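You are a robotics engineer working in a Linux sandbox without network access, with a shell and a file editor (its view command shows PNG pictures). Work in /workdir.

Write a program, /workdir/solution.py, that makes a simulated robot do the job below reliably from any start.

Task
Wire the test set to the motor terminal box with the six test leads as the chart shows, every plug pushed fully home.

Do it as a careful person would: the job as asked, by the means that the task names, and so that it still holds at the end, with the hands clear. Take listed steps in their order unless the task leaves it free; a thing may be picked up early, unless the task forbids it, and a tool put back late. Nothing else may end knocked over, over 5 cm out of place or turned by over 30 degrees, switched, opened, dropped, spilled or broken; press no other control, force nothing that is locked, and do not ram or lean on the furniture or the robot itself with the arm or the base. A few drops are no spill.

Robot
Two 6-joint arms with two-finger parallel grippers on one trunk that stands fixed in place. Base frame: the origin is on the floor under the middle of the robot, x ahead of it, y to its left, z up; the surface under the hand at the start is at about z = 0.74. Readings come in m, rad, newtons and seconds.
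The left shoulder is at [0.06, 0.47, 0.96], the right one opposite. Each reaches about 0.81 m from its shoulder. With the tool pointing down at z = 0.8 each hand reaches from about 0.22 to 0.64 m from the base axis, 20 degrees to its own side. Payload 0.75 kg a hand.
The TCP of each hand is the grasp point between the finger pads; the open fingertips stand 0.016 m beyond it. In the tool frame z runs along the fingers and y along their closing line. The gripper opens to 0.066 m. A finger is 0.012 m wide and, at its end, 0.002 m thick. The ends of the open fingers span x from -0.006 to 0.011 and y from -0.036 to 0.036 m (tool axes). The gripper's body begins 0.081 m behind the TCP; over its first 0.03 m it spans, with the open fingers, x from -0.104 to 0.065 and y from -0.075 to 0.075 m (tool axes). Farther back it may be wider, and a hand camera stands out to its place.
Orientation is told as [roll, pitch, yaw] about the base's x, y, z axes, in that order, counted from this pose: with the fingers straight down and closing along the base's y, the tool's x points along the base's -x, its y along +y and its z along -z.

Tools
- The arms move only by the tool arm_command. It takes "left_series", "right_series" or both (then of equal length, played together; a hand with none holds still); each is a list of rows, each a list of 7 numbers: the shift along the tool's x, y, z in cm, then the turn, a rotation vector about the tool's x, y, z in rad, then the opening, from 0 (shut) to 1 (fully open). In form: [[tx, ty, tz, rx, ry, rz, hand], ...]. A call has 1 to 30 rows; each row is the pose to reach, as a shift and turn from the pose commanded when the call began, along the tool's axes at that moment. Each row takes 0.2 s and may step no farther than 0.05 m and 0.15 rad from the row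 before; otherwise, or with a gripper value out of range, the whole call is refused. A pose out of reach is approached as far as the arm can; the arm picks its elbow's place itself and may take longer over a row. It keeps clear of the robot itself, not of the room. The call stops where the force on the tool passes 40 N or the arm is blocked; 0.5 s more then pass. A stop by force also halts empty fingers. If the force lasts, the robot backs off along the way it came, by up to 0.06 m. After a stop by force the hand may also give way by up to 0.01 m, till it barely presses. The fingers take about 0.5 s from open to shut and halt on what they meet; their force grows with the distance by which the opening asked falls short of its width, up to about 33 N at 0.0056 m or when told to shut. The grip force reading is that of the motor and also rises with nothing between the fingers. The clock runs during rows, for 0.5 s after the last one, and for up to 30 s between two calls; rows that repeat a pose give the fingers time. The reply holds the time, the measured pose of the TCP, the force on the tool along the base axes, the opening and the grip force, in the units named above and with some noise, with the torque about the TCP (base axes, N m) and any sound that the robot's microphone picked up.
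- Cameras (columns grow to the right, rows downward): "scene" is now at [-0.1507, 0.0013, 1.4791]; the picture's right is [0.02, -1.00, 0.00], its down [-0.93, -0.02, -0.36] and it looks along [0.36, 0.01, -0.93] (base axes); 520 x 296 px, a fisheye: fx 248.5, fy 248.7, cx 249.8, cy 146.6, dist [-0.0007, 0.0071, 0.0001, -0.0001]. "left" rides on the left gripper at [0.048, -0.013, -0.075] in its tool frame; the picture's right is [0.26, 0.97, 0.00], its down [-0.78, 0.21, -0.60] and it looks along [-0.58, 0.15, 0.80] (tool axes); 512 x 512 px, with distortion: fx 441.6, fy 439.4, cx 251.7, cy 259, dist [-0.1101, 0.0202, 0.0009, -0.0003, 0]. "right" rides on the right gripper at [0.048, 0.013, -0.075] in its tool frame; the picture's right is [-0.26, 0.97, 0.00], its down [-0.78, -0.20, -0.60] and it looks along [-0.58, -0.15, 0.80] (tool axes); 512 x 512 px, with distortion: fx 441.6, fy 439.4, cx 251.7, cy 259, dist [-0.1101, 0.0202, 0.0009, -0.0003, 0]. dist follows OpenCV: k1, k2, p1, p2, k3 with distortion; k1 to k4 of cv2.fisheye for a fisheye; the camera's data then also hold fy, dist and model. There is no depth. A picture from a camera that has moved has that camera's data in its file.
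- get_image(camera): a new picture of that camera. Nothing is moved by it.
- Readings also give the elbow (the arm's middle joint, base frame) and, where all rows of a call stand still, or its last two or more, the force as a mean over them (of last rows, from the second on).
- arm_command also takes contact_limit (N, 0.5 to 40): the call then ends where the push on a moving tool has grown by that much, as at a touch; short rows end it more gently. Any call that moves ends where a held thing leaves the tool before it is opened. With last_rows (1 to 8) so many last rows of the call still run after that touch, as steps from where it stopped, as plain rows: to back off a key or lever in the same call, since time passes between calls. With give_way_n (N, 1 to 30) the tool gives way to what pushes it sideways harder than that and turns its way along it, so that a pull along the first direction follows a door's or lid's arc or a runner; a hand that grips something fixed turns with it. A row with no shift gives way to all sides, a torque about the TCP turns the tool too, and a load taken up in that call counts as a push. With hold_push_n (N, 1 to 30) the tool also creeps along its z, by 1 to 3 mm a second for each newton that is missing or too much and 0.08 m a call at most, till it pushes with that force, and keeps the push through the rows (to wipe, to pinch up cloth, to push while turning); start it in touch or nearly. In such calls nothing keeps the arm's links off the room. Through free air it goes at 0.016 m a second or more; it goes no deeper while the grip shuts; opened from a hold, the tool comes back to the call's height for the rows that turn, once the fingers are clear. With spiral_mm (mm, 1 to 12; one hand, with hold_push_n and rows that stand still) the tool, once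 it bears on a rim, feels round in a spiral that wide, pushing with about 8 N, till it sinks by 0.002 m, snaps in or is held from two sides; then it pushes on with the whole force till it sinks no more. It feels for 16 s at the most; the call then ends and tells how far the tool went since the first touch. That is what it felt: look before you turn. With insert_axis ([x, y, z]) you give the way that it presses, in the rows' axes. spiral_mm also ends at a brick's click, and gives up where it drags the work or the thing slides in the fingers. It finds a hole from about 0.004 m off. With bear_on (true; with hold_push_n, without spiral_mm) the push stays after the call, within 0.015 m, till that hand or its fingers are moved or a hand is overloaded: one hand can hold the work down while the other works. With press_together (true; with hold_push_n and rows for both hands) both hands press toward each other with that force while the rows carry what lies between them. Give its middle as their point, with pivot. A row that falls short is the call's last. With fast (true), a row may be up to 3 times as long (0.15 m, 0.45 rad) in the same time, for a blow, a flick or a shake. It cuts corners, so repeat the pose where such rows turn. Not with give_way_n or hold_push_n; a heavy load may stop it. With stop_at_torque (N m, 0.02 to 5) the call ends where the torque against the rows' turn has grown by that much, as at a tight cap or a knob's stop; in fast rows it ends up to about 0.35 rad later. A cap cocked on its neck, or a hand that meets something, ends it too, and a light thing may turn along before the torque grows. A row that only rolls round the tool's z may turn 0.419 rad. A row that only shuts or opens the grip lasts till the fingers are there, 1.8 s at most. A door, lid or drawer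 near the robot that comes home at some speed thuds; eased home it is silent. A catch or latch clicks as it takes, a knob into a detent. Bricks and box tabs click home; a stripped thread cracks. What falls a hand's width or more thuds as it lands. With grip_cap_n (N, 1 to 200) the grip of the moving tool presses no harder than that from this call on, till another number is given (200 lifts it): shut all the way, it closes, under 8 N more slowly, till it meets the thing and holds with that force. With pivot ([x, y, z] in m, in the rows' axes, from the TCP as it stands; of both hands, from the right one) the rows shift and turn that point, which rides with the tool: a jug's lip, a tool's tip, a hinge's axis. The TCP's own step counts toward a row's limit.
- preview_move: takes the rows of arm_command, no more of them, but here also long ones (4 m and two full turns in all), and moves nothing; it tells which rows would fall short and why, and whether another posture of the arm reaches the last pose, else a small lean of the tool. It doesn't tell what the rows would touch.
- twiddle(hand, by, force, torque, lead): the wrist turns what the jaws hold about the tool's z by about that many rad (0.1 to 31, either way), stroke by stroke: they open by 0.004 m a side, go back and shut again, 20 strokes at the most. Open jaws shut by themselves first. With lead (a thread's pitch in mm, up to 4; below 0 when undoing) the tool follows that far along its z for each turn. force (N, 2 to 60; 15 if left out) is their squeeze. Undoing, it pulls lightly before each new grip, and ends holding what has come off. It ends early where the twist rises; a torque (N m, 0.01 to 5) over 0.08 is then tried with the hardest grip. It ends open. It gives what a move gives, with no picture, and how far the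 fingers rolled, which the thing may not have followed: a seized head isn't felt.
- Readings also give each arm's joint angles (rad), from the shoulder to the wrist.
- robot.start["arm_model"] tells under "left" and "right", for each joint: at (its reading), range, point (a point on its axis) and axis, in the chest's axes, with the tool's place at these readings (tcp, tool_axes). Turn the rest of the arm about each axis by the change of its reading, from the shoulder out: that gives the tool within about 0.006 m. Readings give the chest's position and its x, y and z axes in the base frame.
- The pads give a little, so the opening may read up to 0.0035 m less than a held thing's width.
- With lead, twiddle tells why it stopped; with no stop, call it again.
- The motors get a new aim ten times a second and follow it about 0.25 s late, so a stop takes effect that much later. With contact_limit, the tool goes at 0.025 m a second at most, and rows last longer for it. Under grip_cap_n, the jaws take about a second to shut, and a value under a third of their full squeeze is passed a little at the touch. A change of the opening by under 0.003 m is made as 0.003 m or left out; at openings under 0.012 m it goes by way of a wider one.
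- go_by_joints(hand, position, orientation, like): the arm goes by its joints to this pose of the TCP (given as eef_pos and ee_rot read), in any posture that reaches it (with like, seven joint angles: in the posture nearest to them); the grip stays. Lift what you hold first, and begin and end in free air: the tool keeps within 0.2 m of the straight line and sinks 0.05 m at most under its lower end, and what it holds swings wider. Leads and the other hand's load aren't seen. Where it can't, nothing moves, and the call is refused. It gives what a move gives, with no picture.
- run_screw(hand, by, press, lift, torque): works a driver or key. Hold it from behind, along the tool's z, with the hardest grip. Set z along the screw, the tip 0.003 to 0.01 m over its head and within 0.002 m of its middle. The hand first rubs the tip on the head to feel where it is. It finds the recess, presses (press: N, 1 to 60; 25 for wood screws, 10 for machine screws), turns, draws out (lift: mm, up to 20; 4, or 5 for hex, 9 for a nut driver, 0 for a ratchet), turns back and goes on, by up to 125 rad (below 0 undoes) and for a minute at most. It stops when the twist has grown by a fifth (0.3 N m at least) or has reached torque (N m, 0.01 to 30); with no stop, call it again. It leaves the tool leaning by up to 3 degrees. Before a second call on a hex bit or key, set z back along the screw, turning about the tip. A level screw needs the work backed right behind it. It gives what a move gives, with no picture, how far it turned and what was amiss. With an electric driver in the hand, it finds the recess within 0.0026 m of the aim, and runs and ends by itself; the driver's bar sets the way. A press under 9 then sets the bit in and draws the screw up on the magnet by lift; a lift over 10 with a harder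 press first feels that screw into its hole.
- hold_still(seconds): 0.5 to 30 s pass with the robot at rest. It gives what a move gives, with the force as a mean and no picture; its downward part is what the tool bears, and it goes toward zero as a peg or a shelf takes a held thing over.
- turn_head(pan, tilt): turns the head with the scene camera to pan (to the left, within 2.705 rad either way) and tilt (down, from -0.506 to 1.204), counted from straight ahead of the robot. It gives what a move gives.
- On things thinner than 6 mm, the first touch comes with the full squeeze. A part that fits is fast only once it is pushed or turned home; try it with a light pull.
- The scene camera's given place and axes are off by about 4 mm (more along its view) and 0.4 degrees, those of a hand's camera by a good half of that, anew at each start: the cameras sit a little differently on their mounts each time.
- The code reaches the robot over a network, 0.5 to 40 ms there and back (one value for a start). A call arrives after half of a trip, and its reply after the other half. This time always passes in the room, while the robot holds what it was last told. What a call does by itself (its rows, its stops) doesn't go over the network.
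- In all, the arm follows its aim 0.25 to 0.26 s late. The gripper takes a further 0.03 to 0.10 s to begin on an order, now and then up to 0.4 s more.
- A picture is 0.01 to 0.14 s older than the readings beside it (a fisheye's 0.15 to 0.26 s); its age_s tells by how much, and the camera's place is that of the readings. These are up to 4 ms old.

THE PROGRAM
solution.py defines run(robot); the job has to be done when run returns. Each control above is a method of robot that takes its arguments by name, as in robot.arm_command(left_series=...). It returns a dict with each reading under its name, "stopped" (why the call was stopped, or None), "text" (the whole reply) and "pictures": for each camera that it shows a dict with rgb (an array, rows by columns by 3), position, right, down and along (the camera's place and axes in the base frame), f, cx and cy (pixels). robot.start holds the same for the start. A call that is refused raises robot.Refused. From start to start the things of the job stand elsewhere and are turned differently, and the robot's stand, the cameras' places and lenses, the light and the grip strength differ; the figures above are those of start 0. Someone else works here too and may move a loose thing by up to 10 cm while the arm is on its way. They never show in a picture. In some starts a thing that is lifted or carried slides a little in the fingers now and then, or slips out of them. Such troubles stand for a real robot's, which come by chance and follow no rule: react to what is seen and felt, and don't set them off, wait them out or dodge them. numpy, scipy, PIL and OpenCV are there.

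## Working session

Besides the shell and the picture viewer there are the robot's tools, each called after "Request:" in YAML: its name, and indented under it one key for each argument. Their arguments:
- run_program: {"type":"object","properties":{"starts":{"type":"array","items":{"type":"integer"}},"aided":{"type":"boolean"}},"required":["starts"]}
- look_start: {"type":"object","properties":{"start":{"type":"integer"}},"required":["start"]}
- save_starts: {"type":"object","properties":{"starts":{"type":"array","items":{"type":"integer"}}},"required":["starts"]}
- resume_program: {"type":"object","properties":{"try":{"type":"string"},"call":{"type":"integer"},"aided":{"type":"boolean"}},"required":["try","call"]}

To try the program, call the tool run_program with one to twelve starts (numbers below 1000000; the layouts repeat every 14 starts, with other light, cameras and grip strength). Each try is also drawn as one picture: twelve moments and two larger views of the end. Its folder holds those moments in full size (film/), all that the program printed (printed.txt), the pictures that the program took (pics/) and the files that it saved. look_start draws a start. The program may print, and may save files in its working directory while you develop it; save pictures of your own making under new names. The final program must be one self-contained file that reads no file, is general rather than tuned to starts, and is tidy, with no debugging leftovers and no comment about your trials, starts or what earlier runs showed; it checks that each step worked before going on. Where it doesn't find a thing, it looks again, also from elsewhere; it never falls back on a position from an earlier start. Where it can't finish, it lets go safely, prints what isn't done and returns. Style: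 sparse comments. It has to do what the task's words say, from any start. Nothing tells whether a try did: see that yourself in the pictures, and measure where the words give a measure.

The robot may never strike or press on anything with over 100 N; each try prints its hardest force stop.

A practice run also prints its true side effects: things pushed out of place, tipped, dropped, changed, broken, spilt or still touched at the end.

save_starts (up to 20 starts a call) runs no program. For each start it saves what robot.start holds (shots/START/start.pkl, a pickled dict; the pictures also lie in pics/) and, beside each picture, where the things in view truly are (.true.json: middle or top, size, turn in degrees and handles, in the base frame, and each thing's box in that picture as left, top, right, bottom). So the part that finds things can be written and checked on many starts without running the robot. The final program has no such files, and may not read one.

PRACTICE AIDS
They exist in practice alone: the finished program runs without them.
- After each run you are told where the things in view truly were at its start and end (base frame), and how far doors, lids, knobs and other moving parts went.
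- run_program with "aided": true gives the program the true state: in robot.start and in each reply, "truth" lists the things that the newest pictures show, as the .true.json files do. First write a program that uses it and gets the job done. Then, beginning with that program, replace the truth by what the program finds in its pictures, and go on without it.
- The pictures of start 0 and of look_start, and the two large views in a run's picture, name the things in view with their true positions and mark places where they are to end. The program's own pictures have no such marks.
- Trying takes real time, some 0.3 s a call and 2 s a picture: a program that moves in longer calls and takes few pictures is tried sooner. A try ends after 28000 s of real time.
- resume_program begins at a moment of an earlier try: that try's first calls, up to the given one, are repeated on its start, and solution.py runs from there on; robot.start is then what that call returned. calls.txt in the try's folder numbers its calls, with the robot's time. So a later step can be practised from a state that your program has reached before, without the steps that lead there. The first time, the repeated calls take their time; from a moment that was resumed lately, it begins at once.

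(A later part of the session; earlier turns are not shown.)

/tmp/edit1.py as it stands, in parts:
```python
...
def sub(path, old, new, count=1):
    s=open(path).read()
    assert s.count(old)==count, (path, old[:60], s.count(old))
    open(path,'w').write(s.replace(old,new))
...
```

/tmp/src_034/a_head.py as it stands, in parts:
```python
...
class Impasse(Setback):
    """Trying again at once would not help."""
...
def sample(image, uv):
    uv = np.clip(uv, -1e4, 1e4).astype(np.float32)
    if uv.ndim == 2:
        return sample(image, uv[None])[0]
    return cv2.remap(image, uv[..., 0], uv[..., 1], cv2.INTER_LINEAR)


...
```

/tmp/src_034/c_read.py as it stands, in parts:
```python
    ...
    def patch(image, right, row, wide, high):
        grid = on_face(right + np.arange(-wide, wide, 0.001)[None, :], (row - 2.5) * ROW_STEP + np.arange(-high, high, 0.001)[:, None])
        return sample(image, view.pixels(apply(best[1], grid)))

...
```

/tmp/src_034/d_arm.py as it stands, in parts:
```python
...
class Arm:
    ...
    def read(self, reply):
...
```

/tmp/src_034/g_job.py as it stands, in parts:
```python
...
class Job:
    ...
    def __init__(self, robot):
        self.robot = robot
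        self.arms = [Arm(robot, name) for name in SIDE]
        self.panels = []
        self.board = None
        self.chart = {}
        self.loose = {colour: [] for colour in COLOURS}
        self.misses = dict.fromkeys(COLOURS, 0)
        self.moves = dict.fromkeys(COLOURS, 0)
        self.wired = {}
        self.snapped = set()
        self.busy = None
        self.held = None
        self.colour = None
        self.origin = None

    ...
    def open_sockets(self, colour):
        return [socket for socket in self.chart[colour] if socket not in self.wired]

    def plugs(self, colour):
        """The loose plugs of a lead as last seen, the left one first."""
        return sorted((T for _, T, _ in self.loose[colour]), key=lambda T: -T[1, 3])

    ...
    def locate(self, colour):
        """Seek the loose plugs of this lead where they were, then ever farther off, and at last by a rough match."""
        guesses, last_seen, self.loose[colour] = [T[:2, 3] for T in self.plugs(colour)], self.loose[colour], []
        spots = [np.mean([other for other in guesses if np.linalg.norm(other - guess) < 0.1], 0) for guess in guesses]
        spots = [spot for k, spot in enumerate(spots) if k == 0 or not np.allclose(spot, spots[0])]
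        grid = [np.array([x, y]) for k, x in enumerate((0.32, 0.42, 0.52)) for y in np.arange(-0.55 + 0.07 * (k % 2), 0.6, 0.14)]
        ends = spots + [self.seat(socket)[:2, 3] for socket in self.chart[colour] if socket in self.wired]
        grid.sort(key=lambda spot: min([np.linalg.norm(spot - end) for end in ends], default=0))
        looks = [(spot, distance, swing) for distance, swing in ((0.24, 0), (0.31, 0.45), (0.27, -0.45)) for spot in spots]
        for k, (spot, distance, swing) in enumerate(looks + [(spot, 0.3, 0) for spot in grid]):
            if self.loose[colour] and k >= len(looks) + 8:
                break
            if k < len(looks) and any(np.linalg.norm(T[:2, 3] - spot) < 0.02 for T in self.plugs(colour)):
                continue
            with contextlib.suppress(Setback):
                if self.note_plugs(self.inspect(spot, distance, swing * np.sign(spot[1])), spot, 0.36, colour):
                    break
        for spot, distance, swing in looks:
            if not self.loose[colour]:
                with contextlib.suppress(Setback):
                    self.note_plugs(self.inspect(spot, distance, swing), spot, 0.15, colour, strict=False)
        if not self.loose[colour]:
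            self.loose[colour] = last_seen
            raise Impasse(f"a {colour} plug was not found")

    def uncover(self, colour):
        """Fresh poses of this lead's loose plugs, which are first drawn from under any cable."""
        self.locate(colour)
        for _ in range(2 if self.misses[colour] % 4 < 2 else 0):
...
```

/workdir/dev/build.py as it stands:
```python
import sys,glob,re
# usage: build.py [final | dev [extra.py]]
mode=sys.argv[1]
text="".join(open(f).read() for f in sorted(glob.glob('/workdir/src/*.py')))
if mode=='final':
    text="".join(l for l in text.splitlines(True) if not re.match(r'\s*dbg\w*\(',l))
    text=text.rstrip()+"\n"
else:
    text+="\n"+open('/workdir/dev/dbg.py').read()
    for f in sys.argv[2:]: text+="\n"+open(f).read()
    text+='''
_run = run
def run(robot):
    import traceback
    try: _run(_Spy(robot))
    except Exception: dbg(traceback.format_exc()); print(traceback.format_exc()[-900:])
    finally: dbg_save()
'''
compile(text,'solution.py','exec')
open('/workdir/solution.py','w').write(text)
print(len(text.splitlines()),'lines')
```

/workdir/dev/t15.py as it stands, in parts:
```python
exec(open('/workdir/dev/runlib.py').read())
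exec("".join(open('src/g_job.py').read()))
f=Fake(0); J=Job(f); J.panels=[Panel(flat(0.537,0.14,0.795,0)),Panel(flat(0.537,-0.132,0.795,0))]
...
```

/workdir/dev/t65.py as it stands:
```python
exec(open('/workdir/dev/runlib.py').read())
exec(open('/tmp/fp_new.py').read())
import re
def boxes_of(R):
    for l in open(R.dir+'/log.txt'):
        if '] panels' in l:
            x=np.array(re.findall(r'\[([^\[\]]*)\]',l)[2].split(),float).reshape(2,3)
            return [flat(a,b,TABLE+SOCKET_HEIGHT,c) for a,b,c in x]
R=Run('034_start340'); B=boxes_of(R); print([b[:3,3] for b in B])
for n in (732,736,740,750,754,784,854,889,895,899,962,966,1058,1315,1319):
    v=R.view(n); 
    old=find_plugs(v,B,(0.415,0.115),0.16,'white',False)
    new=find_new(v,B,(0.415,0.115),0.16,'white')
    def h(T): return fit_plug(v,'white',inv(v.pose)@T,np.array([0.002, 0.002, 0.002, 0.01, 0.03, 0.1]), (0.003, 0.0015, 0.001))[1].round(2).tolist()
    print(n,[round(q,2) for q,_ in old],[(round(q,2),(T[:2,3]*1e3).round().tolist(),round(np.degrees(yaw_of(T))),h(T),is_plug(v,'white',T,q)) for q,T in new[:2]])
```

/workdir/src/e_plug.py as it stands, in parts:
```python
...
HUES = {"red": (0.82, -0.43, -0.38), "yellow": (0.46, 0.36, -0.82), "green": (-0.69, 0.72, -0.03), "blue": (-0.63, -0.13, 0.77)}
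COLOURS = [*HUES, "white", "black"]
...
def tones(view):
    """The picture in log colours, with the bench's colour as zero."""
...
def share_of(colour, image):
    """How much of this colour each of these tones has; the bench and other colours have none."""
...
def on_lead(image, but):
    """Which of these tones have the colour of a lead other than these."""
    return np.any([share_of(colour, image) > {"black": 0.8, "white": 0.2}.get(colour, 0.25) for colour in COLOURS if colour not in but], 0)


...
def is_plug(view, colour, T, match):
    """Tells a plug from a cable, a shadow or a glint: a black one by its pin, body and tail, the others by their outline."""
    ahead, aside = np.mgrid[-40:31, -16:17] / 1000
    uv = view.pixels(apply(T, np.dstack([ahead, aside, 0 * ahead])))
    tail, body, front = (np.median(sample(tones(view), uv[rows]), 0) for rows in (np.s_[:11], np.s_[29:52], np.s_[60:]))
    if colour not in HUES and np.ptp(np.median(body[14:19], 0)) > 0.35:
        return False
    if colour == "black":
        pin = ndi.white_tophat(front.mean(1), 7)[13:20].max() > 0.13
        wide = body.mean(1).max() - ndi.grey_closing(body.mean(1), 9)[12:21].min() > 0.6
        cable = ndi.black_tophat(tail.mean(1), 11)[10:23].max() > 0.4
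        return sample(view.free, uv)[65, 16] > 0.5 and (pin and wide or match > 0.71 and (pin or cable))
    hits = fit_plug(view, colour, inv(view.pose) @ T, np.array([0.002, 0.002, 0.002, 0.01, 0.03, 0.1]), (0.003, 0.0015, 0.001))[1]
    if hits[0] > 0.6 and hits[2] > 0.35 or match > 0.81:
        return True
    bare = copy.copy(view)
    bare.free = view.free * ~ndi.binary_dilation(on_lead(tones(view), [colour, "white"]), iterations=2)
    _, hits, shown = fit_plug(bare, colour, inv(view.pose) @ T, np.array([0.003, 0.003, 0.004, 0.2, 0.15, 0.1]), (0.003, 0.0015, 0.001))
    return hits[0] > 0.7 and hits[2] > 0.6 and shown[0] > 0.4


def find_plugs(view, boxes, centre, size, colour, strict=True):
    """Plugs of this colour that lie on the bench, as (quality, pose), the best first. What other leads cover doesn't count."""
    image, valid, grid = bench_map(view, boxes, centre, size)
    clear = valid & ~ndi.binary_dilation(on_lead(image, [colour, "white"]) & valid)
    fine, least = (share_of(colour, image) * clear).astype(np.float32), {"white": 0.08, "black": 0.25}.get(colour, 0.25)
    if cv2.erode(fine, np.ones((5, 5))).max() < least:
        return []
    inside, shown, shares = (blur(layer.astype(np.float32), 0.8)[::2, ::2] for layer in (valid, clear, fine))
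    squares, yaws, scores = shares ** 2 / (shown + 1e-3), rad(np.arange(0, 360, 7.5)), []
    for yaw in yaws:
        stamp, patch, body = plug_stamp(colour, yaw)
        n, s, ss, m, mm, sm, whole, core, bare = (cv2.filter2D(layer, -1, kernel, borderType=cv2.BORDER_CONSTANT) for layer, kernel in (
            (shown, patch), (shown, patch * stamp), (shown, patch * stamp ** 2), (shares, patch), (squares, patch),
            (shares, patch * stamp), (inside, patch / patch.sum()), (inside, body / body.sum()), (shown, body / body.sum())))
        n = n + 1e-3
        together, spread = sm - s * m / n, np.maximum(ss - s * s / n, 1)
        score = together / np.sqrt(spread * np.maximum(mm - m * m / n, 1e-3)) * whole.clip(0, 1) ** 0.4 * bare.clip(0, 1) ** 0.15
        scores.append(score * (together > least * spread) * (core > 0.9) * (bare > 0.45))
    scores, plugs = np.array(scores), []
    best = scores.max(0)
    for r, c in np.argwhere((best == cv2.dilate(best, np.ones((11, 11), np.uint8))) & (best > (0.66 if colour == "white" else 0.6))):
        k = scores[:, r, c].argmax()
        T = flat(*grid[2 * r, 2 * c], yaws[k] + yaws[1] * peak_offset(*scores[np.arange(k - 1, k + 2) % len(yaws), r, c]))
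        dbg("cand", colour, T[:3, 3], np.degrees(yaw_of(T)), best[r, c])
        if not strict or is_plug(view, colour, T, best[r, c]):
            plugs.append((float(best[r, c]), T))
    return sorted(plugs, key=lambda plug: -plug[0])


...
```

```bash
cd /workdir; cat > /tmp/e36.py <<'EOF'
exec(open('/tmp/edit1.py').read())
P='src/e_plug.py'
sub(P,'''    tail, body, front = (np.median(sample(tones(view), uv[rows]), 0) for rows in (np.s_[:11], np.s_[29:52], np.s_[60:]))
    if colour not in HUES and np.ptp(np.median(body[14:19], 0)) > 0.35:
        return False
''','''    patch = sample(tones(view), uv)
    tail, body, front = (np.median(patch[rows], 0) for rows in (np.s_[:11], np.s_[29:52], np.s_[60:]))
    if colour not in HUES and np.ptp(np.median(body[14:19], 0)) > 0.35:
        return False
    if colour == "white" and np.percentile(share_of(colour, patch[29:52, 12:21]), 75) < 0.15:
        return False
''')
sub(P,'''    clear = valid & ~ndi.binary_dilation(on_lead(image, [colour, "white"]) & valid)
''','''    clear = valid if colour == "black" else valid & ~ndi.binary_dilation(on_lead(image, [colour, "white"]) & valid)
''')
P='src/g_job.py'
sub(P,'''        self.misses = dict''','''        self.mislaid = {colour: [] for colour in COLOURS}
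        self.misses = dict''')
sub(P,'''        guesses, last_seen, self.loose[colour] = [T[:2, 3] for T in self.plugs(colour)], self.loose[colour], []
''','''        wanted, last_seen = len(self.open_sockets(colour)), self.loose[colour]
        guesses, self.loose[colour] = ([T[:2, 3] for T in self.plugs(colour)] + self.mislaid[colour])[:wanted], []
''')
sub(P,'''            raise Impasse(f"a {colour} plug was not found")
''','''            raise Impasse(f"a {colour} plug was not found")
        found = self.plugs(colour)
        guesses.sort(key=lambda guess: -min(np.linalg.norm(guess - T[:2, 3]) for T in found))
        self.mislaid[colour] = guesses[:wanted - len(found)]
''')
EOF
python /tmp/e36.py; grep -n "def locate" -A 34 src/g_job.py; python dev/t65.py | cut -c1-200
```

```text
240:    def locate(self, colour):
241-        """Seek the loose plugs of this lead where they were, then ever farther off, and at last by a rough match."""
242-        wanted, last_seen = len(self.open_sockets(colour)), self.loose[colour]
243-        guesses, self.loose[colour] = ([T[:2, 3] for T in self.plugs(colour)] + self.mislaid[colour])[:wanted], []
244-        spots = [np.mean([other for other in guesses if np.linalg.norm(other - guess) < 0.1], 0) for guess in guesses]
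245-        spots = [spot for k, spot in enumerate(spots) if k == 0 or not np.allclose(spot, spots[0])]
246-        grid = [np.array([x, y]) for k, x in enumerate((0.32, 0.42, 0.52)) for y in np.arange(-0.55 + 0.07 * (k % 2), 0.6, 0.14)]
247-        ends = spots + [self.seat(socket)[:2, 3] for socket in self.chart[colour] if socket in self.wired]
248-        grid.sort(key=lambda spot: min([np.linalg.norm(spot - end) for end in ends], default=0))
249-        looks = [(spot, distance, swing) for distance, swing in ((0.24, 0), (0.31, 0.45), (0.27, -0.45)) for spot in spots]
250-        for k, (spot, distance, swing) in enumerate(looks + [(spot, 0.3, 0) for spot in grid]):
251-            if self.loose[colour] and k >= len(looks) + 8:
252-                break
253-            if k < len(looks) and any(np.linalg.norm(T[:2, 3] - spot) < 0.02 for T in self.plugs(colour)):
254-                continue
255-            with contextlib.suppress(Setback):
256-                if self.note_plugs(self.inspect(spot, distance, swing * np.sign(spot[1])), spot, 0.36, colour):
257-                    break
258-        for spot, distance, swing in looks:
259-            if not self.loose[colour]:
260-                with contextlib.suppress(Setback):
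261-                    self.note_plugs(self.inspect(spot, distance, swing), spot, 0.15, colour, strict=False)
262-        if not self.loose[colour]:
263-            self.loose[colour] = last_seen
264-            raise Impasse(f"a {colour} plug was not found")
265-        found = self.plugs(colour)
266-        guesses.sort(key=lambda guess: -min(np.linalg.norm(guess - T[:2, 3]) for T in found))
267-        self.mislaid[colour] = guesses[:wanted - len(found)]
268-
269-    def uncover(self, colour):
270-        """Fresh poses of this lead's loose plugs, which are first drawn from under any cable."""
271-        self.locate(colour)
272-        for _ in range(2 if self.misses[colour] % 4 < 2 else 0):
273-            under = [(T, view) for _, T, view in self.loose[colour] if buried(view, colour, T)]
274-            if not under or not self.pull_free(colour, *under[0]):
[array([0.5352, 0.2311, 0.795 ]), array([ 0.5401, -0.0329,  0.795 ])]
732 [0.69] [(0.69, [423.0, 119.0], -16, [0.15, 0.48, 0.72], np.True_), (0.53, [471.0, 67.0], 154, [0.18, 0.24, 0.28], False)]
736 [0.73] [(0.73, [425.0, 119.0], -21, [0.27, 0.45, 0.77], np.True_), (0.61, [471.0, 73.0], 176, [0.38, 0.05, 0.4], False)]
740 [] [(0.65, [341.0, 85.0], 88, [0.35, 0.0, 0.13], np.False_), (0.63, [423.0, 117.0], -14, [0.52, 0.39, 0.73], np.False_)]
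750 [0.7] [(0.7, [431.0, 119.0], -21, [0.62, 0.28, 0.69], True), (0.66, [477.0, 75.0], 176, [0.34, 0.18, 0.29], False)]
754 [] [(0.66, [431.0, 117.0], -22, [0.4, 0.0, 0.43], np.False_), (0.57, [379.0, 147.0], 142, [0.12, 0.61, 0.33], np.False_)]
784 [] [(0.64, [427.0, 119.0], -28, [0.55, 0.2, 0.42], np.True_), (0.58, [377.0, 151.0], 142, [0.12, 0.28, 0.32], np.False_)]
854 [0.67] [(0.67, [425.0, 121.0], -29, [0.53, 0.08, 0.4], np.True_), (0.57, [469.0, 69.0], 154, [0.13, 0.23, 0.1], False)]
889 [0.77, 0.74] [(0.77, [463.0, 165.0], 7, [1.0, 0.54, 0.93], True), (0.74, [413.0, 119.0], -13, [0.54, 0.23, 0.74], np.False_)]
895 [0.72, 0.71] [(0.72, [419.0, 121.0], -15, [0.41, 0.42, 0.81], np.True_), (0.71, [467.0, 167.0], 5, [0.94, 0.63, 0.94], True)]
899 [0.76, 0.68] [(0.76, [467.0, 165.0], 6, [1.0, 0.67, 0.8], True), (0.68, [415.0, 119.0], -20, [0.48, 0.38, 0.83], np.False_)]
962 [0.77] [(0.77, [407.0, 117.0], -29, [0.62, 0.42, 0.69], True), (0.6, [477.0, 77.0], 174, [0.28, 0.37, 0.0], False)]
966 [0.73] [(0.73, [401.0, 119.0], -34, [0.65, 0.24, 0.37], True), (0.57, [471.0, 75.0], -8, [0.3, 0.11, 0.22], False)]
1058 [0.76] [(0.76, [401.0, 117.0], -29, [0.46, 0.17, 0.56], np.False_), (0.58, [427.0, 187.0], 16, [0.19, 0.88, 0.71], np.False_)]
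1315 [0.77] [(0.77, [407.0, 117.0], -30, [0.74, 0.47, 0.69], True), (0.61, [479.0, 75.0], 171, [0.38, 0.33, 0.06], False)]
1319 [0.74] [(0.74, [401.0, 119.0], -35, [0.72, 0.15, 0.28], np.False_), (0.56, [471.0, 75.0], -8, [0.33, 0.33, 0.3], False)]
```

```bash
cd /workdir; python dev/build.py dev; timeout 560 python dev/dry.py 4 2>&1 | tail -2
```

```text
2054 lines
== direct blue right [ 0.33   -0.0065] -20 (1, 3)
== home 12
```

Request:
run_program:
  starts: [340,354,396,410,424,298,337,338,339,341,345,348]

```text
start 340: the program ran to its end; ended at 1254 s after 1092 calls; force stops 0; side effects: none; picture: runs/035_start340/film.png
truly, at the start (base frame, m): blue test lead middle [0.374, 0.438, 0.743]; blue plug middle [0.503, 0.495, 0.746], turned -80.0 degrees; blue plug middle [0.515, 0.427, 0.746], turned -80.0 degrees; white test lead middle [0.459, 0.386, 0.743]; white plug middle [0.584, 0.433, 0.746], turned -125.0 degrees; white plug middle [0.546, 0.377, 0.746], turned -125.0 degrees; red test lead middle [0.351, 0.292, 0.743]; red plug middle [0.446, 0.187, 0.746], turned -124.0 degrees; black test lead middle [0.328, -0.047, 0.743]; black plug middle [0.426, 0.049, 0.746], turned -59.0 degrees; black plug middle [0.46, -0.01, 0.746], turned -59.0 degrees; yellow test lead middle [0.271, -0.146, 0.743]; yellow plug middle [0.364, -0.04, 0.746], turned -55.0 degrees; yellow plug middle [0.403, -0.095, 0.746], turned -55.0 degrees; green test lead middle [0.257, -0.272, 0.743]; green plug middle [0.362, -0.184, 0.746], turned -64.0 degrees
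truly, at the end (base frame, m): blue test lead middle [0.417, 0.101, 0.775]; blue plug middle [0.527, -0.054, 0.795], turned -91.0 degrees; white test lead middle [0.445, 0.01, 0.791]; white plug middle [0.527, -0.13, 0.795], turned 170.0 degrees; red test lead middle [0.418, 0.173, 0.771]; red plug middle [0.527, 0.022, 0.795], turned -91.0 degrees; black test lead middle [0.41, 0.029, 0.765]; black plug middle [0.527, 0.14, 0.795], turned -90.0 degrees; black plug middle [0.527, -0.092, 0.795], turned -90.0 degrees; yellow test lead middle [0.408, 0.181, 0.765]; yellow plug middle [0.527, 0.06, 0.795], turned -90.0 degrees; green test lead middle [0.408, 0.099, 0.767]; green plug middle [0.527, -0.016, 0.795], turned -91.0 degrees

start 354: the program ran to its end; ended at 1483 s after 1333 calls; force stops 0; side effects: none; picture: runs/035_start354/film.png
truly, at the start (base frame, m): blue test lead middle [0.374, 0.438, 0.743]; blue plug middle [0.503, 0.495, 0.746], turned -80.0 degrees; blue plug middle [0.515, 0.427, 0.746], turned -80.0 degrees; white test lead middle [0.459, 0.386, 0.743]; white plug middle [0.584, 0.433, 0.746], turned -125.0 degrees; white plug middle [0.546, 0.377, 0.746], turned -125.0 degrees; red test lead middle [0.351, 0.292, 0.743]; red plug middle [0.484, 0.243, 0.746], turned -124.0 degrees; red plug middle [0.446, 0.187, 0.746], turned -124.0 degrees; black test lead middle [0.328, -0.047, 0.743]; black plug middle [0.426, 0.049, 0.746], turned -59.0 degrees; black plug middle [0.46, -0.01, 0.746], turned -59.0 degrees; yellow test lead middle [0.271, -0.146, 0.743]; yellow plug middle [0.364, -0.04, 0.746], turned -55.0 degrees; yellow plug middle [0.403, -0.095, 0.746], turned -55.0 degrees; green test lead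 middle [0.257, -0.272, 0.743]
truly, at the end (base frame, m): blue test lead middle [0.417, 0.099, 0.774]; blue plug middle [0.527, -0.054, 0.795], turned -90.0 degrees; white test lead middle [0.446, 0.01, 0.791]; white plug middle [0.527, -0.13, 0.795], turned -101.0 degrees; red test lead middle [0.418, 0.173, 0.77]; red plug middle [0.527, 0.022, 0.795], turned -90.0 degrees; black test lead middle [0.41, 0.029, 0.764]; black plug middle [0.527, 0.14, 0.795], turned -90.0 degrees; black plug middle [0.527, -0.092, 0.795], turned -90.0 degrees; yellow test lead middle [0.408, 0.181, 0.765]; yellow plug middle [0.527, 0.06, 0.795], turned -90.0 degrees; green test lead middle [0.408, 0.099, 0.767]; green plug middle [0.527, -0.016, 0.795], turned -91.0 degrees

start 396: the program ran to its end; ended at 1219 s after 1104 calls; force stops 0; side effects: none; picture: runs/035_start396/film.png
truly, at the start (base frame, m): blue test lead middle [0.374, 0.438, 0.743]; blue plug middle [0.503, 0.495, 0.746], turned -80.0 degrees; blue plug middle [0.515, 0.427, 0.746], turned -80.0 degrees; white test lead middle [0.459, 0.386, 0.743]; white plug middle [0.584, 0.433, 0.746], turned -125.0 degrees; white plug middle [0.546, 0.377, 0.746], turned -125.0 degrees; red test lead middle [0.351, 0.292, 0.743]; red plug middle [0.484, 0.243, 0.746], turned -124.0 degrees; red plug middle [0.446, 0.187, 0.746], turned -124.0 degrees; black test lead middle [0.328, -0.047, 0.743]; black plug middle [0.426, 0.049, 0.746], turned -59.0 degrees; black plug middle [0.46, -0.01, 0.746], turned -59.0 degrees; yellow test lead middle [0.271, -0.146, 0.743]; yellow plug middle [0.364, -0.04, 0.746], turned -55.0 degrees; yellow plug middle [0.403, -0.095, 0.746], turned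 -55.0 degrees; green test lead middle [0.257, -0.272, 0.743]
truly, at the end (base frame, m): blue test lead middle [0.418, 0.1, 0.775]; blue plug middle [0.527, -0.054, 0.795], turned -89.0 degrees; white test lead middle [0.442, 0.013, 0.791]; white plug middle [0.527, -0.13, 0.795], turned 92.0 degrees; red test lead middle [0.418, 0.174, 0.77]; red plug middle [0.527, 0.022, 0.795], turned -91.0 degrees; black test lead middle [0.41, 0.029, 0.765]; black plug middle [0.527, 0.14, 0.795], turned -90.0 degrees; black plug middle [0.527, -0.092, 0.795], turned -90.0 degrees; yellow test lead middle [0.41, 0.183, 0.764]; yellow plug middle [0.527, 0.06, 0.795], turned -90.0 degrees; green test lead middle [0.408, 0.1, 0.767]; green plug middle [0.527, -0.016, 0.795], turned -90.0 degrees

start 410: the program ran to its end; ended at 3582 s after 2400 calls; force stops 13, the hardest at 41 N; side effects: hook yellow lead a is still touched; hook yellow lead is still touched; picture: runs/035_start410/film.png
truly, at the start (base frame, m): blue test lead middle [0.374, 0.438, 0.743]; blue plug middle [0.503, 0.495, 0.746], turned -80.0 degrees; blue plug middle [0.515, 0.427, 0.746], turned -80.0 degrees; white test lead middle [0.459, 0.386, 0.743]; white plug middle [0.584, 0.433, 0.746], turned -125.0 degrees; white plug middle [0.546, 0.377, 0.746], turned -125.0 degrees; red test lead middle [0.351, 0.292, 0.743]; red plug middle [0.484, 0.243, 0.746], turned -124.0 degrees; red plug middle [0.446, 0.187, 0.746], turned -124.0 degrees; black test lead middle [0.328, -0.047, 0.743]; black plug middle [0.426, 0.049, 0.746], turned -59.0 degrees; black plug middle [0.46, -0.01, 0.746], turned -59.0 degrees; yellow test lead middle [0.271, -0.146, 0.743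]; yellow plug middle [0.364, -0.04, 0.746], turned -55.0 degrees; yellow plug middle [0.403, -0.095, 0.746], turned -55.0 degrees; green test lead middle [0.257, -0.272, 0.743]
truly, at the end (base frame, m): blue test lead middle [0.418, 0.1, 0.771]; white test lead middle [0.415, 0.089, 0.769]; red test lead middle [0.265, 0.331, 0.742]; red plug middle [0.316, 0.204, 0.746], turned -140.0 degrees; black test lead middle [0.274, -0.053, 0.743]; yellow test lead middle [0.395, 0.059, 0.791]; yellow plug middle [0.442, 0.059, 0.831], turned -64.0 degrees; yellow plug middle [0.527, 0.06, 0.795], turned -90.0 degrees; green test lead middle [0.426, 0.124, 0.761]
tool, (0, 0, 0.025)), low=low)
    ~~~~~~~~~~~^^^^^^^^^^^^^^^^^^^^^^^^^^^^^^^^^^^^^^^^^^^^
  File "solution.py", line 1315, in travel
    return self.go(arm, *stops, grip=opening and min(1.0, opening / JAW), wary=self.held is not None)
           ~~~~~~~^^^^^^^^^^^^^^^^^^^^^^^^^^^^^^^^^^^^^^^^^^^^^^^^^^^^^^^^^^^^^^^^^^^^^^^^^^^^^^^^^^^
  File "solution.py", line 1287, in go
    arm.move(*stops, **options)
    ~~~~~~~~^^^^^^^^^^^^^^^^^^^
  File "solution.py", line 740, in move
    stopped = self.send(self.spaced(aims[first:last]) + aims[-1:] * rest * (last == len(aims)), grip)
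  File "solution.py", line 694, in send
    reply = self.robot.arm_command(**{self.name + "_series": rows})
  File "solution.py", line 2039, in g
    if _N[0] > globals().get("CAP", 2400): raise RuntimeError("call cap")
                                           ^^^^^^^^^^^^^^^^^^^^^^^^^^^^^^
RuntimeError: call cap

start 424: the program ran to its end; ended at 1480 s after 1286 calls; force stops 0; side effects: none; picture: runs/035_start424/film.png
truly, at the start (base frame, m): blue test lead middle [0.374, 0.438, 0.743]; blue plug middle [0.503, 0.495, 0.746], turned -80.0 degrees; blue plug middle [0.515, 0.427, 0.746], turned -80.0 degrees; white test lead middle [0.459, 0.386, 0.743]; white plug middle [0.584, 0.433, 0.746], turned -125.0 degrees; white plug middle [0.546, 0.377, 0.746], turned -125.0 degrees; red test lead middle [0.351, 0.292, 0.743]; red plug middle [0.484, 0.243, 0.746], turned -124.0 degrees; red plug middle [0.446, 0.187, 0.746], turned -124.0 degrees; black test lead middle [0.328, -0.047, 0.743]; black plug middle [0.426, 0.049, 0.746], turned -59.0 degrees; black plug middle [0.46, -0.01, 0.746], turned -59.0 degrees; yellow test lead middle [0.271, -0.146, 0.743]; yellow plug middle [0.364, -0.04, 0.746], turned -55.0 degrees; yellow plug middle [0.403, -0.095, 0.746], turned -55.0 degrees; green test lead middle [0.257, -0.272, 0.743]
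truly, at the end (base frame, m): blue test lead middle [0.419, 0.102, 0.771]; blue plug middle [0.527, -0.054, 0.795], turned -90.0 degrees; white test lead middle [0.461, 0.035, 0.788]; white plug middle [0.527, -0.13, 0.795], turned 90.0 degrees; red test lead middle [0.42, 0.176, 0.767]; red plug middle [0.527, 0.022, 0.795], turned -90.0 degrees; black test lead middle [0.424, 0.054, 0.761]; black plug middle [0.526, 0.14, 0.795], turned -90.0 degrees; black plug middle [0.527, -0.092, 0.795], turned -91.0 degrees; yellow test lead middle [0.437, 0.15, 0.766]; yellow plug middle [0.526, 0.06, 0.795], turned -90.0 degrees; green test lead middle [0.409, 0.098, 0.765]; green plug middle [0.527, -0.016, 0.795], turned -90.0 degrees

start 298: the program ran to its end; ended at 1228 s after 1118 calls; force stops 0; side effects: none; picture: runs/035_start298/film.png
truly, at the start (base frame, m): blue test lead middle [0.374, 0.438, 0.743]; blue plug middle [0.503, 0.495, 0.746], turned -80.0 degrees; blue plug middle [0.515, 0.427, 0.746], turned -80.0 degrees; white test lead middle [0.459, 0.386, 0.743]; white plug middle [0.584, 0.433, 0.746], turned -125.0 degrees; white plug middle [0.546, 0.377, 0.746], turned -125.0 degrees; red test lead middle [0.351, 0.292, 0.743]; red plug middle [0.484, 0.243, 0.746], turned -124.0 degrees; red plug middle [0.446, 0.187, 0.746], turned -124.0 degrees; black test lead middle [0.328, -0.047, 0.743]; black plug middle [0.426, 0.049, 0.746], turned -59.0 degrees; black plug middle [0.46, -0.01, 0.746], turned -59.0 degrees; yellow test lead middle [0.271, -0.146, 0.743]; yellow plug middle [0.364, -0.04, 0.746], turned -55.0 degrees; yellow plug middle [0.403, -0.095, 0.746], turned -55.0 degrees; green test lead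 middle [0.257, -0.272, 0.743]
truly, at the end (base frame, m): blue test lead middle [0.417, 0.099, 0.776]; blue plug middle [0.527, -0.054, 0.795], turned -90.0 degrees; white test lead middle [0.44, 0.033, 0.782]; white plug middle [0.527, -0.13, 0.795], turned -173.0 degrees; red test lead middle [0.419, 0.174, 0.769]; red plug middle [0.527, 0.022, 0.795], turned -91.0 degrees; black test lead middle [0.41, 0.026, 0.763]; black plug middle [0.527, 0.14, 0.795], turned -90.0 degrees; black plug middle [0.527, -0.092, 0.795], turned -90.0 degrees; yellow test lead middle [0.408, 0.182, 0.764]; yellow plug middle [0.527, 0.06, 0.795], turned -90.0 degrees; green test lead middle [0.409, 0.1, 0.767]; green plug middle [0.527, -0.016, 0.795], turned -91.0 degrees

start 337: the program ran to its end; ended at 1421 s after 1296 calls; force stops 0; side effects: none; picture: runs/035_start337/film.png
truly, at the start (base frame, m): blue test lead middle [0.357, 0.414, 0.743]; blue plug middle [0.495, 0.383, 0.746], turned -116.0 degrees; blue plug middle [0.464, 0.322, 0.746], turned -117.0 degrees; white test lead middle [0.302, 0.255, 0.743]; white plug middle [0.438, 0.27, 0.746], turned -98.0 degrees; white plug middle [0.428, 0.202, 0.746], turned -98.0 degrees; red test lead middle [0.3, 0.006, 0.743]; red plug middle [0.411, 0.094, 0.746], turned -65.0 degrees; red plug middle [0.439, 0.032, 0.746], turned -66.0 degrees; black test lead middle [0.355, -0.119, 0.743]; black plug middle [0.479, -0.058, 0.746], turned -79.0 degrees; black plug middle [0.49, -0.125, 0.746], turned -75.0 degrees; yellow test lead middle [0.307, -0.173, 0.744]; yellow plug middle [0.44, -0.196, 0.747], turned -107.0 degrees; yellow plug middle [0.421, -0.266, 0.746], turned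 -118.0 degrees; green test lead middle [0.443, -0.352, 0.743]
truly, at the end (base frame, m): blue test lead middle [0.418, 0.0, 0.772]; blue plug middle [0.527, -0.154, 0.795], turned -90.0 degrees; white test lead middle [0.425, -0.075, 0.772]; white plug middle [0.527, 0.078, 0.795], turned -90.0 degrees; white plug middle [0.527, -0.23, 0.795], turned -90.0 degrees; red test lead middle [0.42, 0.077, 0.766]; red plug middle [0.527, -0.078, 0.795], turned -90.0 degrees; black test lead middle [0.41, -0.075, 0.764]; black plug middle [0.527, 0.04, 0.795], turned -90.0 degrees; black plug middle [0.527, -0.192, 0.795], turned -90.0 degrees; yellow test lead middle [0.404, 0.074, 0.766]; yellow plug middle [0.527, -0.04, 0.795], turned -90.0 degrees; green test lead middle [0.408, 0.0, 0.769]; green plug middle [0.527, 0.116, 0.795], turned -90.0 degrees; green plug middle [0.527, -0.116, 0.795], turned -90.0 degrees

start 338: the program ran to its end; ended at 1457 s after 1326 calls; force stops 0; side effects: none; picture: runs/035_start338/film.png
truly, at the start (base frame, m): blue test lead middle [0.436, 0.383, 0.743]; blue plug middle [0.566, 0.414, 0.746], turned -89.0 degrees; blue plug middle [0.579, 0.346, 0.746], turned -99.0 degrees; white test lead middle [0.365, 0.284, 0.743]; white plug middle [0.5, 0.261, 0.746], turned -117.0 degrees; white plug middle [0.471, 0.199, 0.746], turned -116.0 degrees; red test lead middle [0.296, 0.034, 0.743]; red plug middle [0.428, 0.083, 0.746], turned -83.0 degrees; red plug middle [0.436, 0.016, 0.746], turned -83.0 degrees; black test lead middle [0.299, -0.113, 0.743]; black plug middle [0.428, -0.069, 0.746], turned -85.0 degrees; black plug middle [0.434, -0.137, 0.746], turned -86.0 degrees; yellow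 test lead middle [0.339, -0.211, 0.743]; yellow plug middle [0.479, -0.193, 0.746], turned -97.0 degrees; yellow plug middle [0.47, -0.261, 0.746], turned -97.0 degrees; green test lead middle [0.394, -0.353, 0.743]
truly, at the end (base frame, m): blue test lead middle [0.417, 0.001, 0.773]; white test lead middle [0.423, -0.074, 0.775]; white plug middle [0.527, 0.078, 0.795], turned -90.0 degrees; red test lead middle [0.42, 0.077, 0.766]; red plug middle [0.527, -0.078, 0.795], turned -90.0 degrees; black test lead middle [0.409, -0.073, 0.765]; black plug middle [0.527, 0.04, 0.795], turned -90.0 degrees; black plug middle [0.526, -0.192, 0.795], turned -90.0 degrees; yellow test lead middle [0.404, 0.075, 0.766]; yellow plug middle [0.527, -0.04, 0.795], turned -90.0 degrees; green test lead middle [0.407, -0.001, 0.771]; green plug middle [0.527, -0.116, 0.795], turned -90.0 degrees

start 339: the program ran to its end; ended at 1402 s after 1237 calls; force stops 0; side effects: none; picture: runs/035_start339/film.png
truly, at the start (base frame, m): blue test lead middle [0.412, 0.282, 0.743]; blue plug middle [0.548, 0.32, 0.746], turned -89.0 degrees; blue plug middle [0.55, 0.252, 0.746], turned -89.0 degrees; white test lead middle [0.347, 0.123, 0.743]; white plug middle [0.457, 0.199, 0.746], turned -73.0 degrees; white plug middle [0.484, 0.137, 0.746], turned -71.0 degrees; red test lead middle [0.342, 0.082, 0.744]; red plug middle [0.483, 0.093, 0.747], turned -93.0 degrees; red plug middle [0.471, 0.027, 0.746], turned -100.0 degrees; black test lead middle [0.311, -0.066, 0.743]; black plug middle [0.442, -0.104, 0.746], turned -120.0 degrees; black plug middle [0.408, -0.163, 0.746], turned -121.0 degrees; yellow test lead middle [0.361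, -0.151, 0.743]; yellow plug middle [0.497, -0.19, 0.746], turned -120.0 degrees; yellow plug middle [0.463, -0.249, 0.746], turned -120.0 degrees; green test lead middle [0.298, -0.445, 0.743]
truly, at the end (base frame, m): blue test lead middle [0.419, -0.049, 0.769]; blue plug middle [0.527, 0.104, 0.795], turned -90.0 degrees; blue plug middle [0.527, -0.204, 0.795], turned -90.0 degrees; white test lead middle [0.425, -0.123, 0.771]; white plug middle [0.527, 0.028, 0.795], turned -90.0 degrees; red test lead middle [0.424, 0.028, 0.762]; black test lead middle [0.417, -0.107, 0.763]; black plug middle [0.527, -0.01, 0.795], turned -90.0 degrees; black plug middle [0.526, -0.242, 0.795], turned -90.0 degrees; yellow test lead middle [0.457, 0.005, 0.783]; yellow plug middle [0.527, -0.09, 0.795], turned -90.0 degrees; green test lead middle [0.409, -0.049, 0.767]; green plug middle [0.527, 0.066, 0.795], turned -90.0 degrees; green plug middle [0.526, -0.166, 0.795], turned -90.0 degrees

start 341: the program ran to its end; ended at 1333 s after 1196 calls; force stops 0; side effects: none; picture: runs/035_start341/film.png
truly, at the start (base frame, m): blue test lead middle [0.345, 0.311, 0.743]; blue plug middle [0.482, 0.344, 0.746], turned -90.0 degrees; blue plug middle [0.482, 0.276, 0.746], turned -90.0 degrees; white test lead middle [0.359, 0.119, 0.743]; white plug middle [0.477, 0.188, 0.746], turned -74.0 degrees; white plug middle [0.496, 0.122, 0.746], turned -74.0 degrees; red test lead middle [0.323, -0.032, 0.743]; red plug middle [0.444, 0.041, 0.746], turned -73.0 degrees; red plug middle [0.464, -0.024, 0.746], turned -73.0 degrees; black test lead middle [0.313, -0.153, 0.743]; black plug middle [0.442, -0.1, 0.746], turned -84.0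 degrees; black plug middle [0.445, -0.165, 0.747], turned -81.0 degrees; yellow test lead middle [0.352, -0.201, 0.743]; yellow plug middle [0.492, -0.21, 0.746], turned -106.0 degrees; yellow plug middle [0.473, -0.273, 0.746], turned -114.0 degrees; green test lead middle [0.332, -0.355, 0.743]
truly, at the end (base frame, m): blue test lead middle [0.419, -0.045, 0.769]; blue plug middle [0.527, 0.104, 0.795], turned -90.0 degrees; blue plug middle [0.527, -0.204, 0.795], turned -90.0 degrees; white test lead middle [0.441, -0.116, 0.773]; white plug middle [0.527, 0.028, 0.795], turned -90.0 degrees; red test lead middle [0.42, 0.026, 0.765]; black test lead middle [0.452, -0.085, 0.778]; black plug middle [0.527, -0.01, 0.795], turned -90.0 degrees; yellow test lead middle [0.44, 0.013, 0.78]; yellow plug middle [0.527, -0.09, 0.795], turned -90.0 degrees; green test lead middle [0.409, -0.049, 0.768]; green plug middle [0.527, 0.066, 0.795], turned -90.0 degrees; green plug middle [0.527, -0.166, 0.795], turned -90.0 degrees

start 345: the program ran to its end; ended at 1415 s after 1257 calls; force stops 0; side effects: none; picture: runs/035_start345/film.png
truly, at the start (base frame, m): blue test lead middle [0.296, 0.216, 0.743]; blue plug middle [0.401, 0.298, 0.746], turned -73.0 degrees; blue plug middle [0.445, 0.234, 0.747], turned -67.0 degrees; white test lead middle [0.347, 0.195, 0.744]; white plug middle [0.48, 0.162, 0.746], turned -120.0 degrees; white plug middle [0.448, 0.102, 0.746], turned -117.0 degrees; red test lead middle [0.387, 0.039, 0.743]; red plug middle [0.515, -0.02, 0.746], turned -129.0 degrees; red plug middle [0.473, -0.073, 0.746], turned -129.0 degrees; black test lead middle [0.279, -0.092, 0.744]; black plug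 middle [0.411, -0.13, 0.746], turned -120.0 degrees; black plug middle [0.376, -0.189, 0.746], turned -120.0 degrees; yellow test lead middle [0.327, -0.153, 0.743]; yellow plug middle [0.464, -0.189, 0.746], turned -118.0 degrees; yellow plug middle [0.431, -0.249, 0.746], turned -118.0 degrees; green test lead middle [0.364, -0.313, 0.743]
truly, at the end (base frame, m): blue test lead middle [0.422, -0.096, 0.769]; blue plug middle [0.527, 0.054, 0.795], turned -90.0 degrees; blue plug middle [0.527, -0.254, 0.795], turned -90.0 degrees; white test lead middle [0.425, -0.174, 0.77]; white plug middle [0.527, -0.022, 0.795], turned -90.0 degrees; white plug middle [0.527, -0.33, 0.795], turned -90.0 degrees; red test lead middle [0.42, -0.021, 0.766]; red plug middle [0.527, 0.13, 0.795], turned -90.0 degrees; red plug middle [0.527, -0.178, 0.795], turned -90.0 degrees; black test lead middle [0.418, -0.151, 0.763]; black plug middle [0.527, -0.06, 0.795], turned -90.0 degrees; black plug middle [0.527, -0.292, 0.795], turned -91.0 degrees; yellow test lead middle [0.438, -0.032, 0.775]; yellow plug middle [0.527, 0.092, 0.795], turned 91.0 degrees; yellow plug middle [0.526, -0.14, 0.795], turned 90.0 degrees; green test lead middle [0.41, -0.105, 0.766]

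start 348: the program ran to its end; ended at 1328 s after 1212 calls; force stops 0; side effects: none; picture: runs/035_start348/film.png
truly, at the start (base frame, m): blue test lead middle [0.385, 0.406, 0.743]; blue plug middle [0.521, 0.366, 0.746], turned -121.0 degrees; blue plug middle [0.486, 0.307, 0.746], turned -121.0 degrees; white test lead middle [0.303, 0.147, 0.743]; white plug middle [0.396, 0.248, 0.746], turned -57.0 degrees; white plug middle [0.433, 0.191, 0.746], turned -57.0 degrees; red test lead middle [0.337, 0.006, 0.743]; red plug middle [0.463, 0.069, 0.746], turned -77.0 degrees; black test lead middle [0.348, -0.154, 0.743]; black plug middle [0.456, -0.07, 0.746], turned -66.0 degrees; black plug middle [0.482, -0.133, 0.746], turned -67.0 degrees; yellow test lead middle [0.289, -0.258, 0.743]; yellow plug middle [0.415, -0.215, 0.746], turned -84.0 degrees; yellow plug middle [0.436, -0.273, 0.746], turned -85.0 degrees; green test lead middle [0.39, -0.43, 0.743]; green plug middle [0.491, -0.339, 0.746], turned -62.0 degrees
truly, at the end (base frame, m): blue test lead middle [0.418, 0.003, 0.77]; blue plug middle [0.526, -0.154, 0.795], turned -90.0 degrees; white test lead middle [0.424, -0.077, 0.771]; white plug middle [0.527, 0.078, 0.795], turned -90.0 degrees; white plug middle [0.527, -0.23, 0.795], turned -90.0 degrees; red test lead middle [0.42, 0.077, 0.766]; red plug middle [0.526, -0.078, 0.795], turned -90.0 degrees; black test lead middle [0.417, -0.078, 0.76]; black plug middle [0.527, -0.192, 0.795], turned -90.0 degrees; yellow test lead middle [0.404, 0.075, 0.766]; yellow plug middle [0.527, -0.04, 0.795], turned -90.0 degrees; green test lead middle [0.409, -0.007, 0.769]; green plug middle [0.527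, 0.116, 0.795], turned -90.0 degrees; green plug middle [0.527, -0.116, 0.795], turned -90.0 degrees
```

```bash
cd /workdir; python dev/ov.py 035 410 424 354 | cut -c1-1500; grep "==\|!!\|mount\|panels" runs/035_start410/log.txt | cut -c1-170 | head -50
```

```text
354 : yelR BLAl =16.8 BLAr =18.0 yelL YELr =16.9 YELl =18.0 c17. REDl =17.6 REDl =16.3 c16.9 greR GREr =17.4 GREl =16.1 c16.1/16.5/16.1 c16.9 whiL whiL whiL whiL WHIl =16.3 whiL WHIr =17.5 c16./16.5/16. c16.9 bluL bluL bluL bluL BLUl ~14.9 <1174 fingers did not close on seated blue plug> BLUl =17.1 c16./16.4/16. c17.1 c14.5/14.7/14.5 =17.7 c16.1/16.3/16.2 c16.7 c17.2 c16.9 c17.6 c17.3 c17.6 c17.4 c16.6 HOME11 c16./16.4/16. c17. c17.3 c16.2/16.2/16.2 c16.7 c17.2 c16.9 c17.7 c17.3 c17.6 c17.4 c16.8 HOME12

410 : BLAl <57 fingers did not close on black plug alone> BLAl <75 fingers did not close on black plug alone> BLAl <84 black plug cannot be taken that way> blaL <104 fingers did not close on black plug alone> BLAl <121 fingers did not close on black plug alone> BLAl <141 fingers did not close on black plug alone> BLAl <165 fingers did not close on black plug alone> blaL <186 fingers did not close on black plug alone> BLAl <202 fingers did not close on black plug alone> BLAl <220 fingers did not close on black plug alone> blaL <240 fingers did not close on black plug alone> blaL <262 fingers did not close on black plug alone> blaL <284 fingers did not close on black plug alone> yelR YELr =17.7 YELl <401 yellow plug is not where it was> YELl <419 fingers did not close on yellow plug alone> YELl <444 fingers did not close on yellow plug alone> yelL <463 fingers did not close on yellow plug alone> YELl <480 fingers did not close on yellow plug alone> YELl <498 fingers did not close on yellow plug alone> YELl <516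 fingers did not close on yellow plug alone> yelL <530 left hand met something> c <545 yellow plug is not in its socket> blaL <564 fingers did not close on black plug alone> blaL <587 fingers did not close on black plug alone> blaL <613 fingers did not close on black plug alone> YELl <634 fingers did not close on yellow plug alone> YELl <654 fingers did not close on yellow plug alone> yelL <673 left hand met something> [680 PULL yel] <690 fingers did not close on yellow p

424 : yelR BLAl =15.9 BLAr =17.1 yelR YELr =16.3 YELl <317 another cable came up with yellow plug> YELl =16.7 c15.9/16./15.8 [397 PULL red] REDl <427 red plug sits askew in fingers> REDl <459 red plug sits askew in fingers> REDl =17.4 REDl =17.4 c17.2 c15.8/15.8/15.8 greR GREr =17.3 GREl =16.1 c17.2 c15.8/16.1/15.8 whiL whiL whiL whiL <900 another cable came up with white plug> WHIl =15.7 whiL WHIr =17.1 c17.2 c15.8/16./15.7 bluL BLUl =18.1 BLUl =17.5 c17.2 c15.8/16./16.3 c17.2 c16.1/16.2/16.2 c15.6/15.9/15.8 c16.2/16.2/16.4 c15.9/15.8/15.8 c17.5 c17.5 c17.5 c17.3 c16.6 HOME12

[10] mount left 1 [-2.1  3.9  4.9  0.1 -0.  -0.2]
[18] mount right 0.92 [-1.2 -1.5 -0.7  0.1  0.  -0.1]
[20] panels [ 0.532  0.233  0.     0.532 -0.039  0.   ] [ 0.5359  0.2318 -0.0348  0.5402 -0.0349  0.0148] [[0], [0, 1], [0], [1], [0, 1], [1]] [ 0.3 -0.1 -1.2  0.5  0.4  
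[22] == chart {'red': [(0, 0), (1, 1)], 'yellow': [(0, 1), (1, 0)], 'blue': [(0, 2), (1, 3)], 'green': [(0, 3), (1, 2)], 'white': [(0, 4), (1, 5)], 'black': [(0, 5), (1, 
[43] == direct black left [0.425 0.044] 30 (0, 5)
[57] !! setback the fingers did not close on the black plug alone
[65] == direct black left [0.444 0.061] 29 (0, 5)
[75] !! setback the fingers did not close on the black plug alone
[82] == direct black left [0.446 0.069] 30 (0, 5)
[84] !! setback the black plug cannot be taken that way
[92] == lay black left [0.446 0.07 ] 30 to [0.35  0.085] 20 0.1066
[104] !! setback the fingers did not close on the black plug alone
[111] == direct black left [0.447 0.071] 29 (0, 5)
[121] !! setback the fingers did not close on the black plug alone
[129] == direct black left [0.446 0.07 ] 29 (0, 5)
[141] !! setback the fingers did not close on the black plug alone
[149] == direct black left [0.444 0.07 ] 30 (0, 5)
[165] !! setback the fingers did not close on the black plug alone
[174] == lay black left [0.446 0.07 ] 29 to [0.35  0.085] 20 0.1068
[186] !! setback the fingers did not close on the black plug alone
[194] == direct black left [0.447 0.071] 29 (0, 5)
[202] !! setback the fingers did not close on the black plug alone
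[209] == direct black left [0.446 0.072] 30 (0, 5)
[220] !! setback the fingers did not close on the black plug alone
[230] == lay black left [0.445 0.071] 30 to [0.37  0.086] 20 0.1824
[240] !! setback the fingers did not close on the black plug alone
[250] == lay black left [0.444 0.07 ] 30 to [0.37  0.085] 20 0.201
[262] !! setback the fingers did not close on the black plug alone
[272] == lay black left [0.446 0.07 ] 29 to [0.37  0.085] 20 0.2051
[284] !! setback the fingers did not close on the black plug alone
[297] == lay yellow right [ 0.364 -0.046] 37 to [0.35   0.1098] 20 0.1239
[341] == direct yellow right [ 0.404 -0.1  ] 20 (1, 0)
[392] == seated yellow (1, 0) True 0.01772
[399] == direct yellow left [0.3592 0.1364] 37 (0, 1)
[401] !! setback the yellow plug is not where it was
[407] == direct yellow left [0.3592 0.1364] 38 (0, 1)
[419] !! setback the fingers did not close on the yellow plug alone
[427] == direct yellow left [0.3532 0.1444] 45 (0, 1)
[444] !! setback the fingers did not close on the yellow plug alone
[453] == lay yellow left [0.3532 0.1444] 51 to [0.41   0.1444] 0 0.1802
[463] !! setback the fingers did not close on the yellow plug alone
[470] == direct yellow left [0.3532 0.1444] 50 (0, 1)
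[480] !! setback the fingers did not close on the yellow plug alone
[488] == direct yellow left [0.3532 0.1444] 51 (0, 1)
[498] !! setback the fingers did not close on the yellow plug alone
[506] == direct yellow left [0.3532 0.1444] 50 (0, 1)
[516] !! setback the fingers did not close on the yellow plug alone
[525] == lay yellow left [0.3532 0.1444] 52 to [0.41   0.1444] 0 0.1807
[530] !! setback the left hand met something
[543] == check yellow (1, 0) []
```

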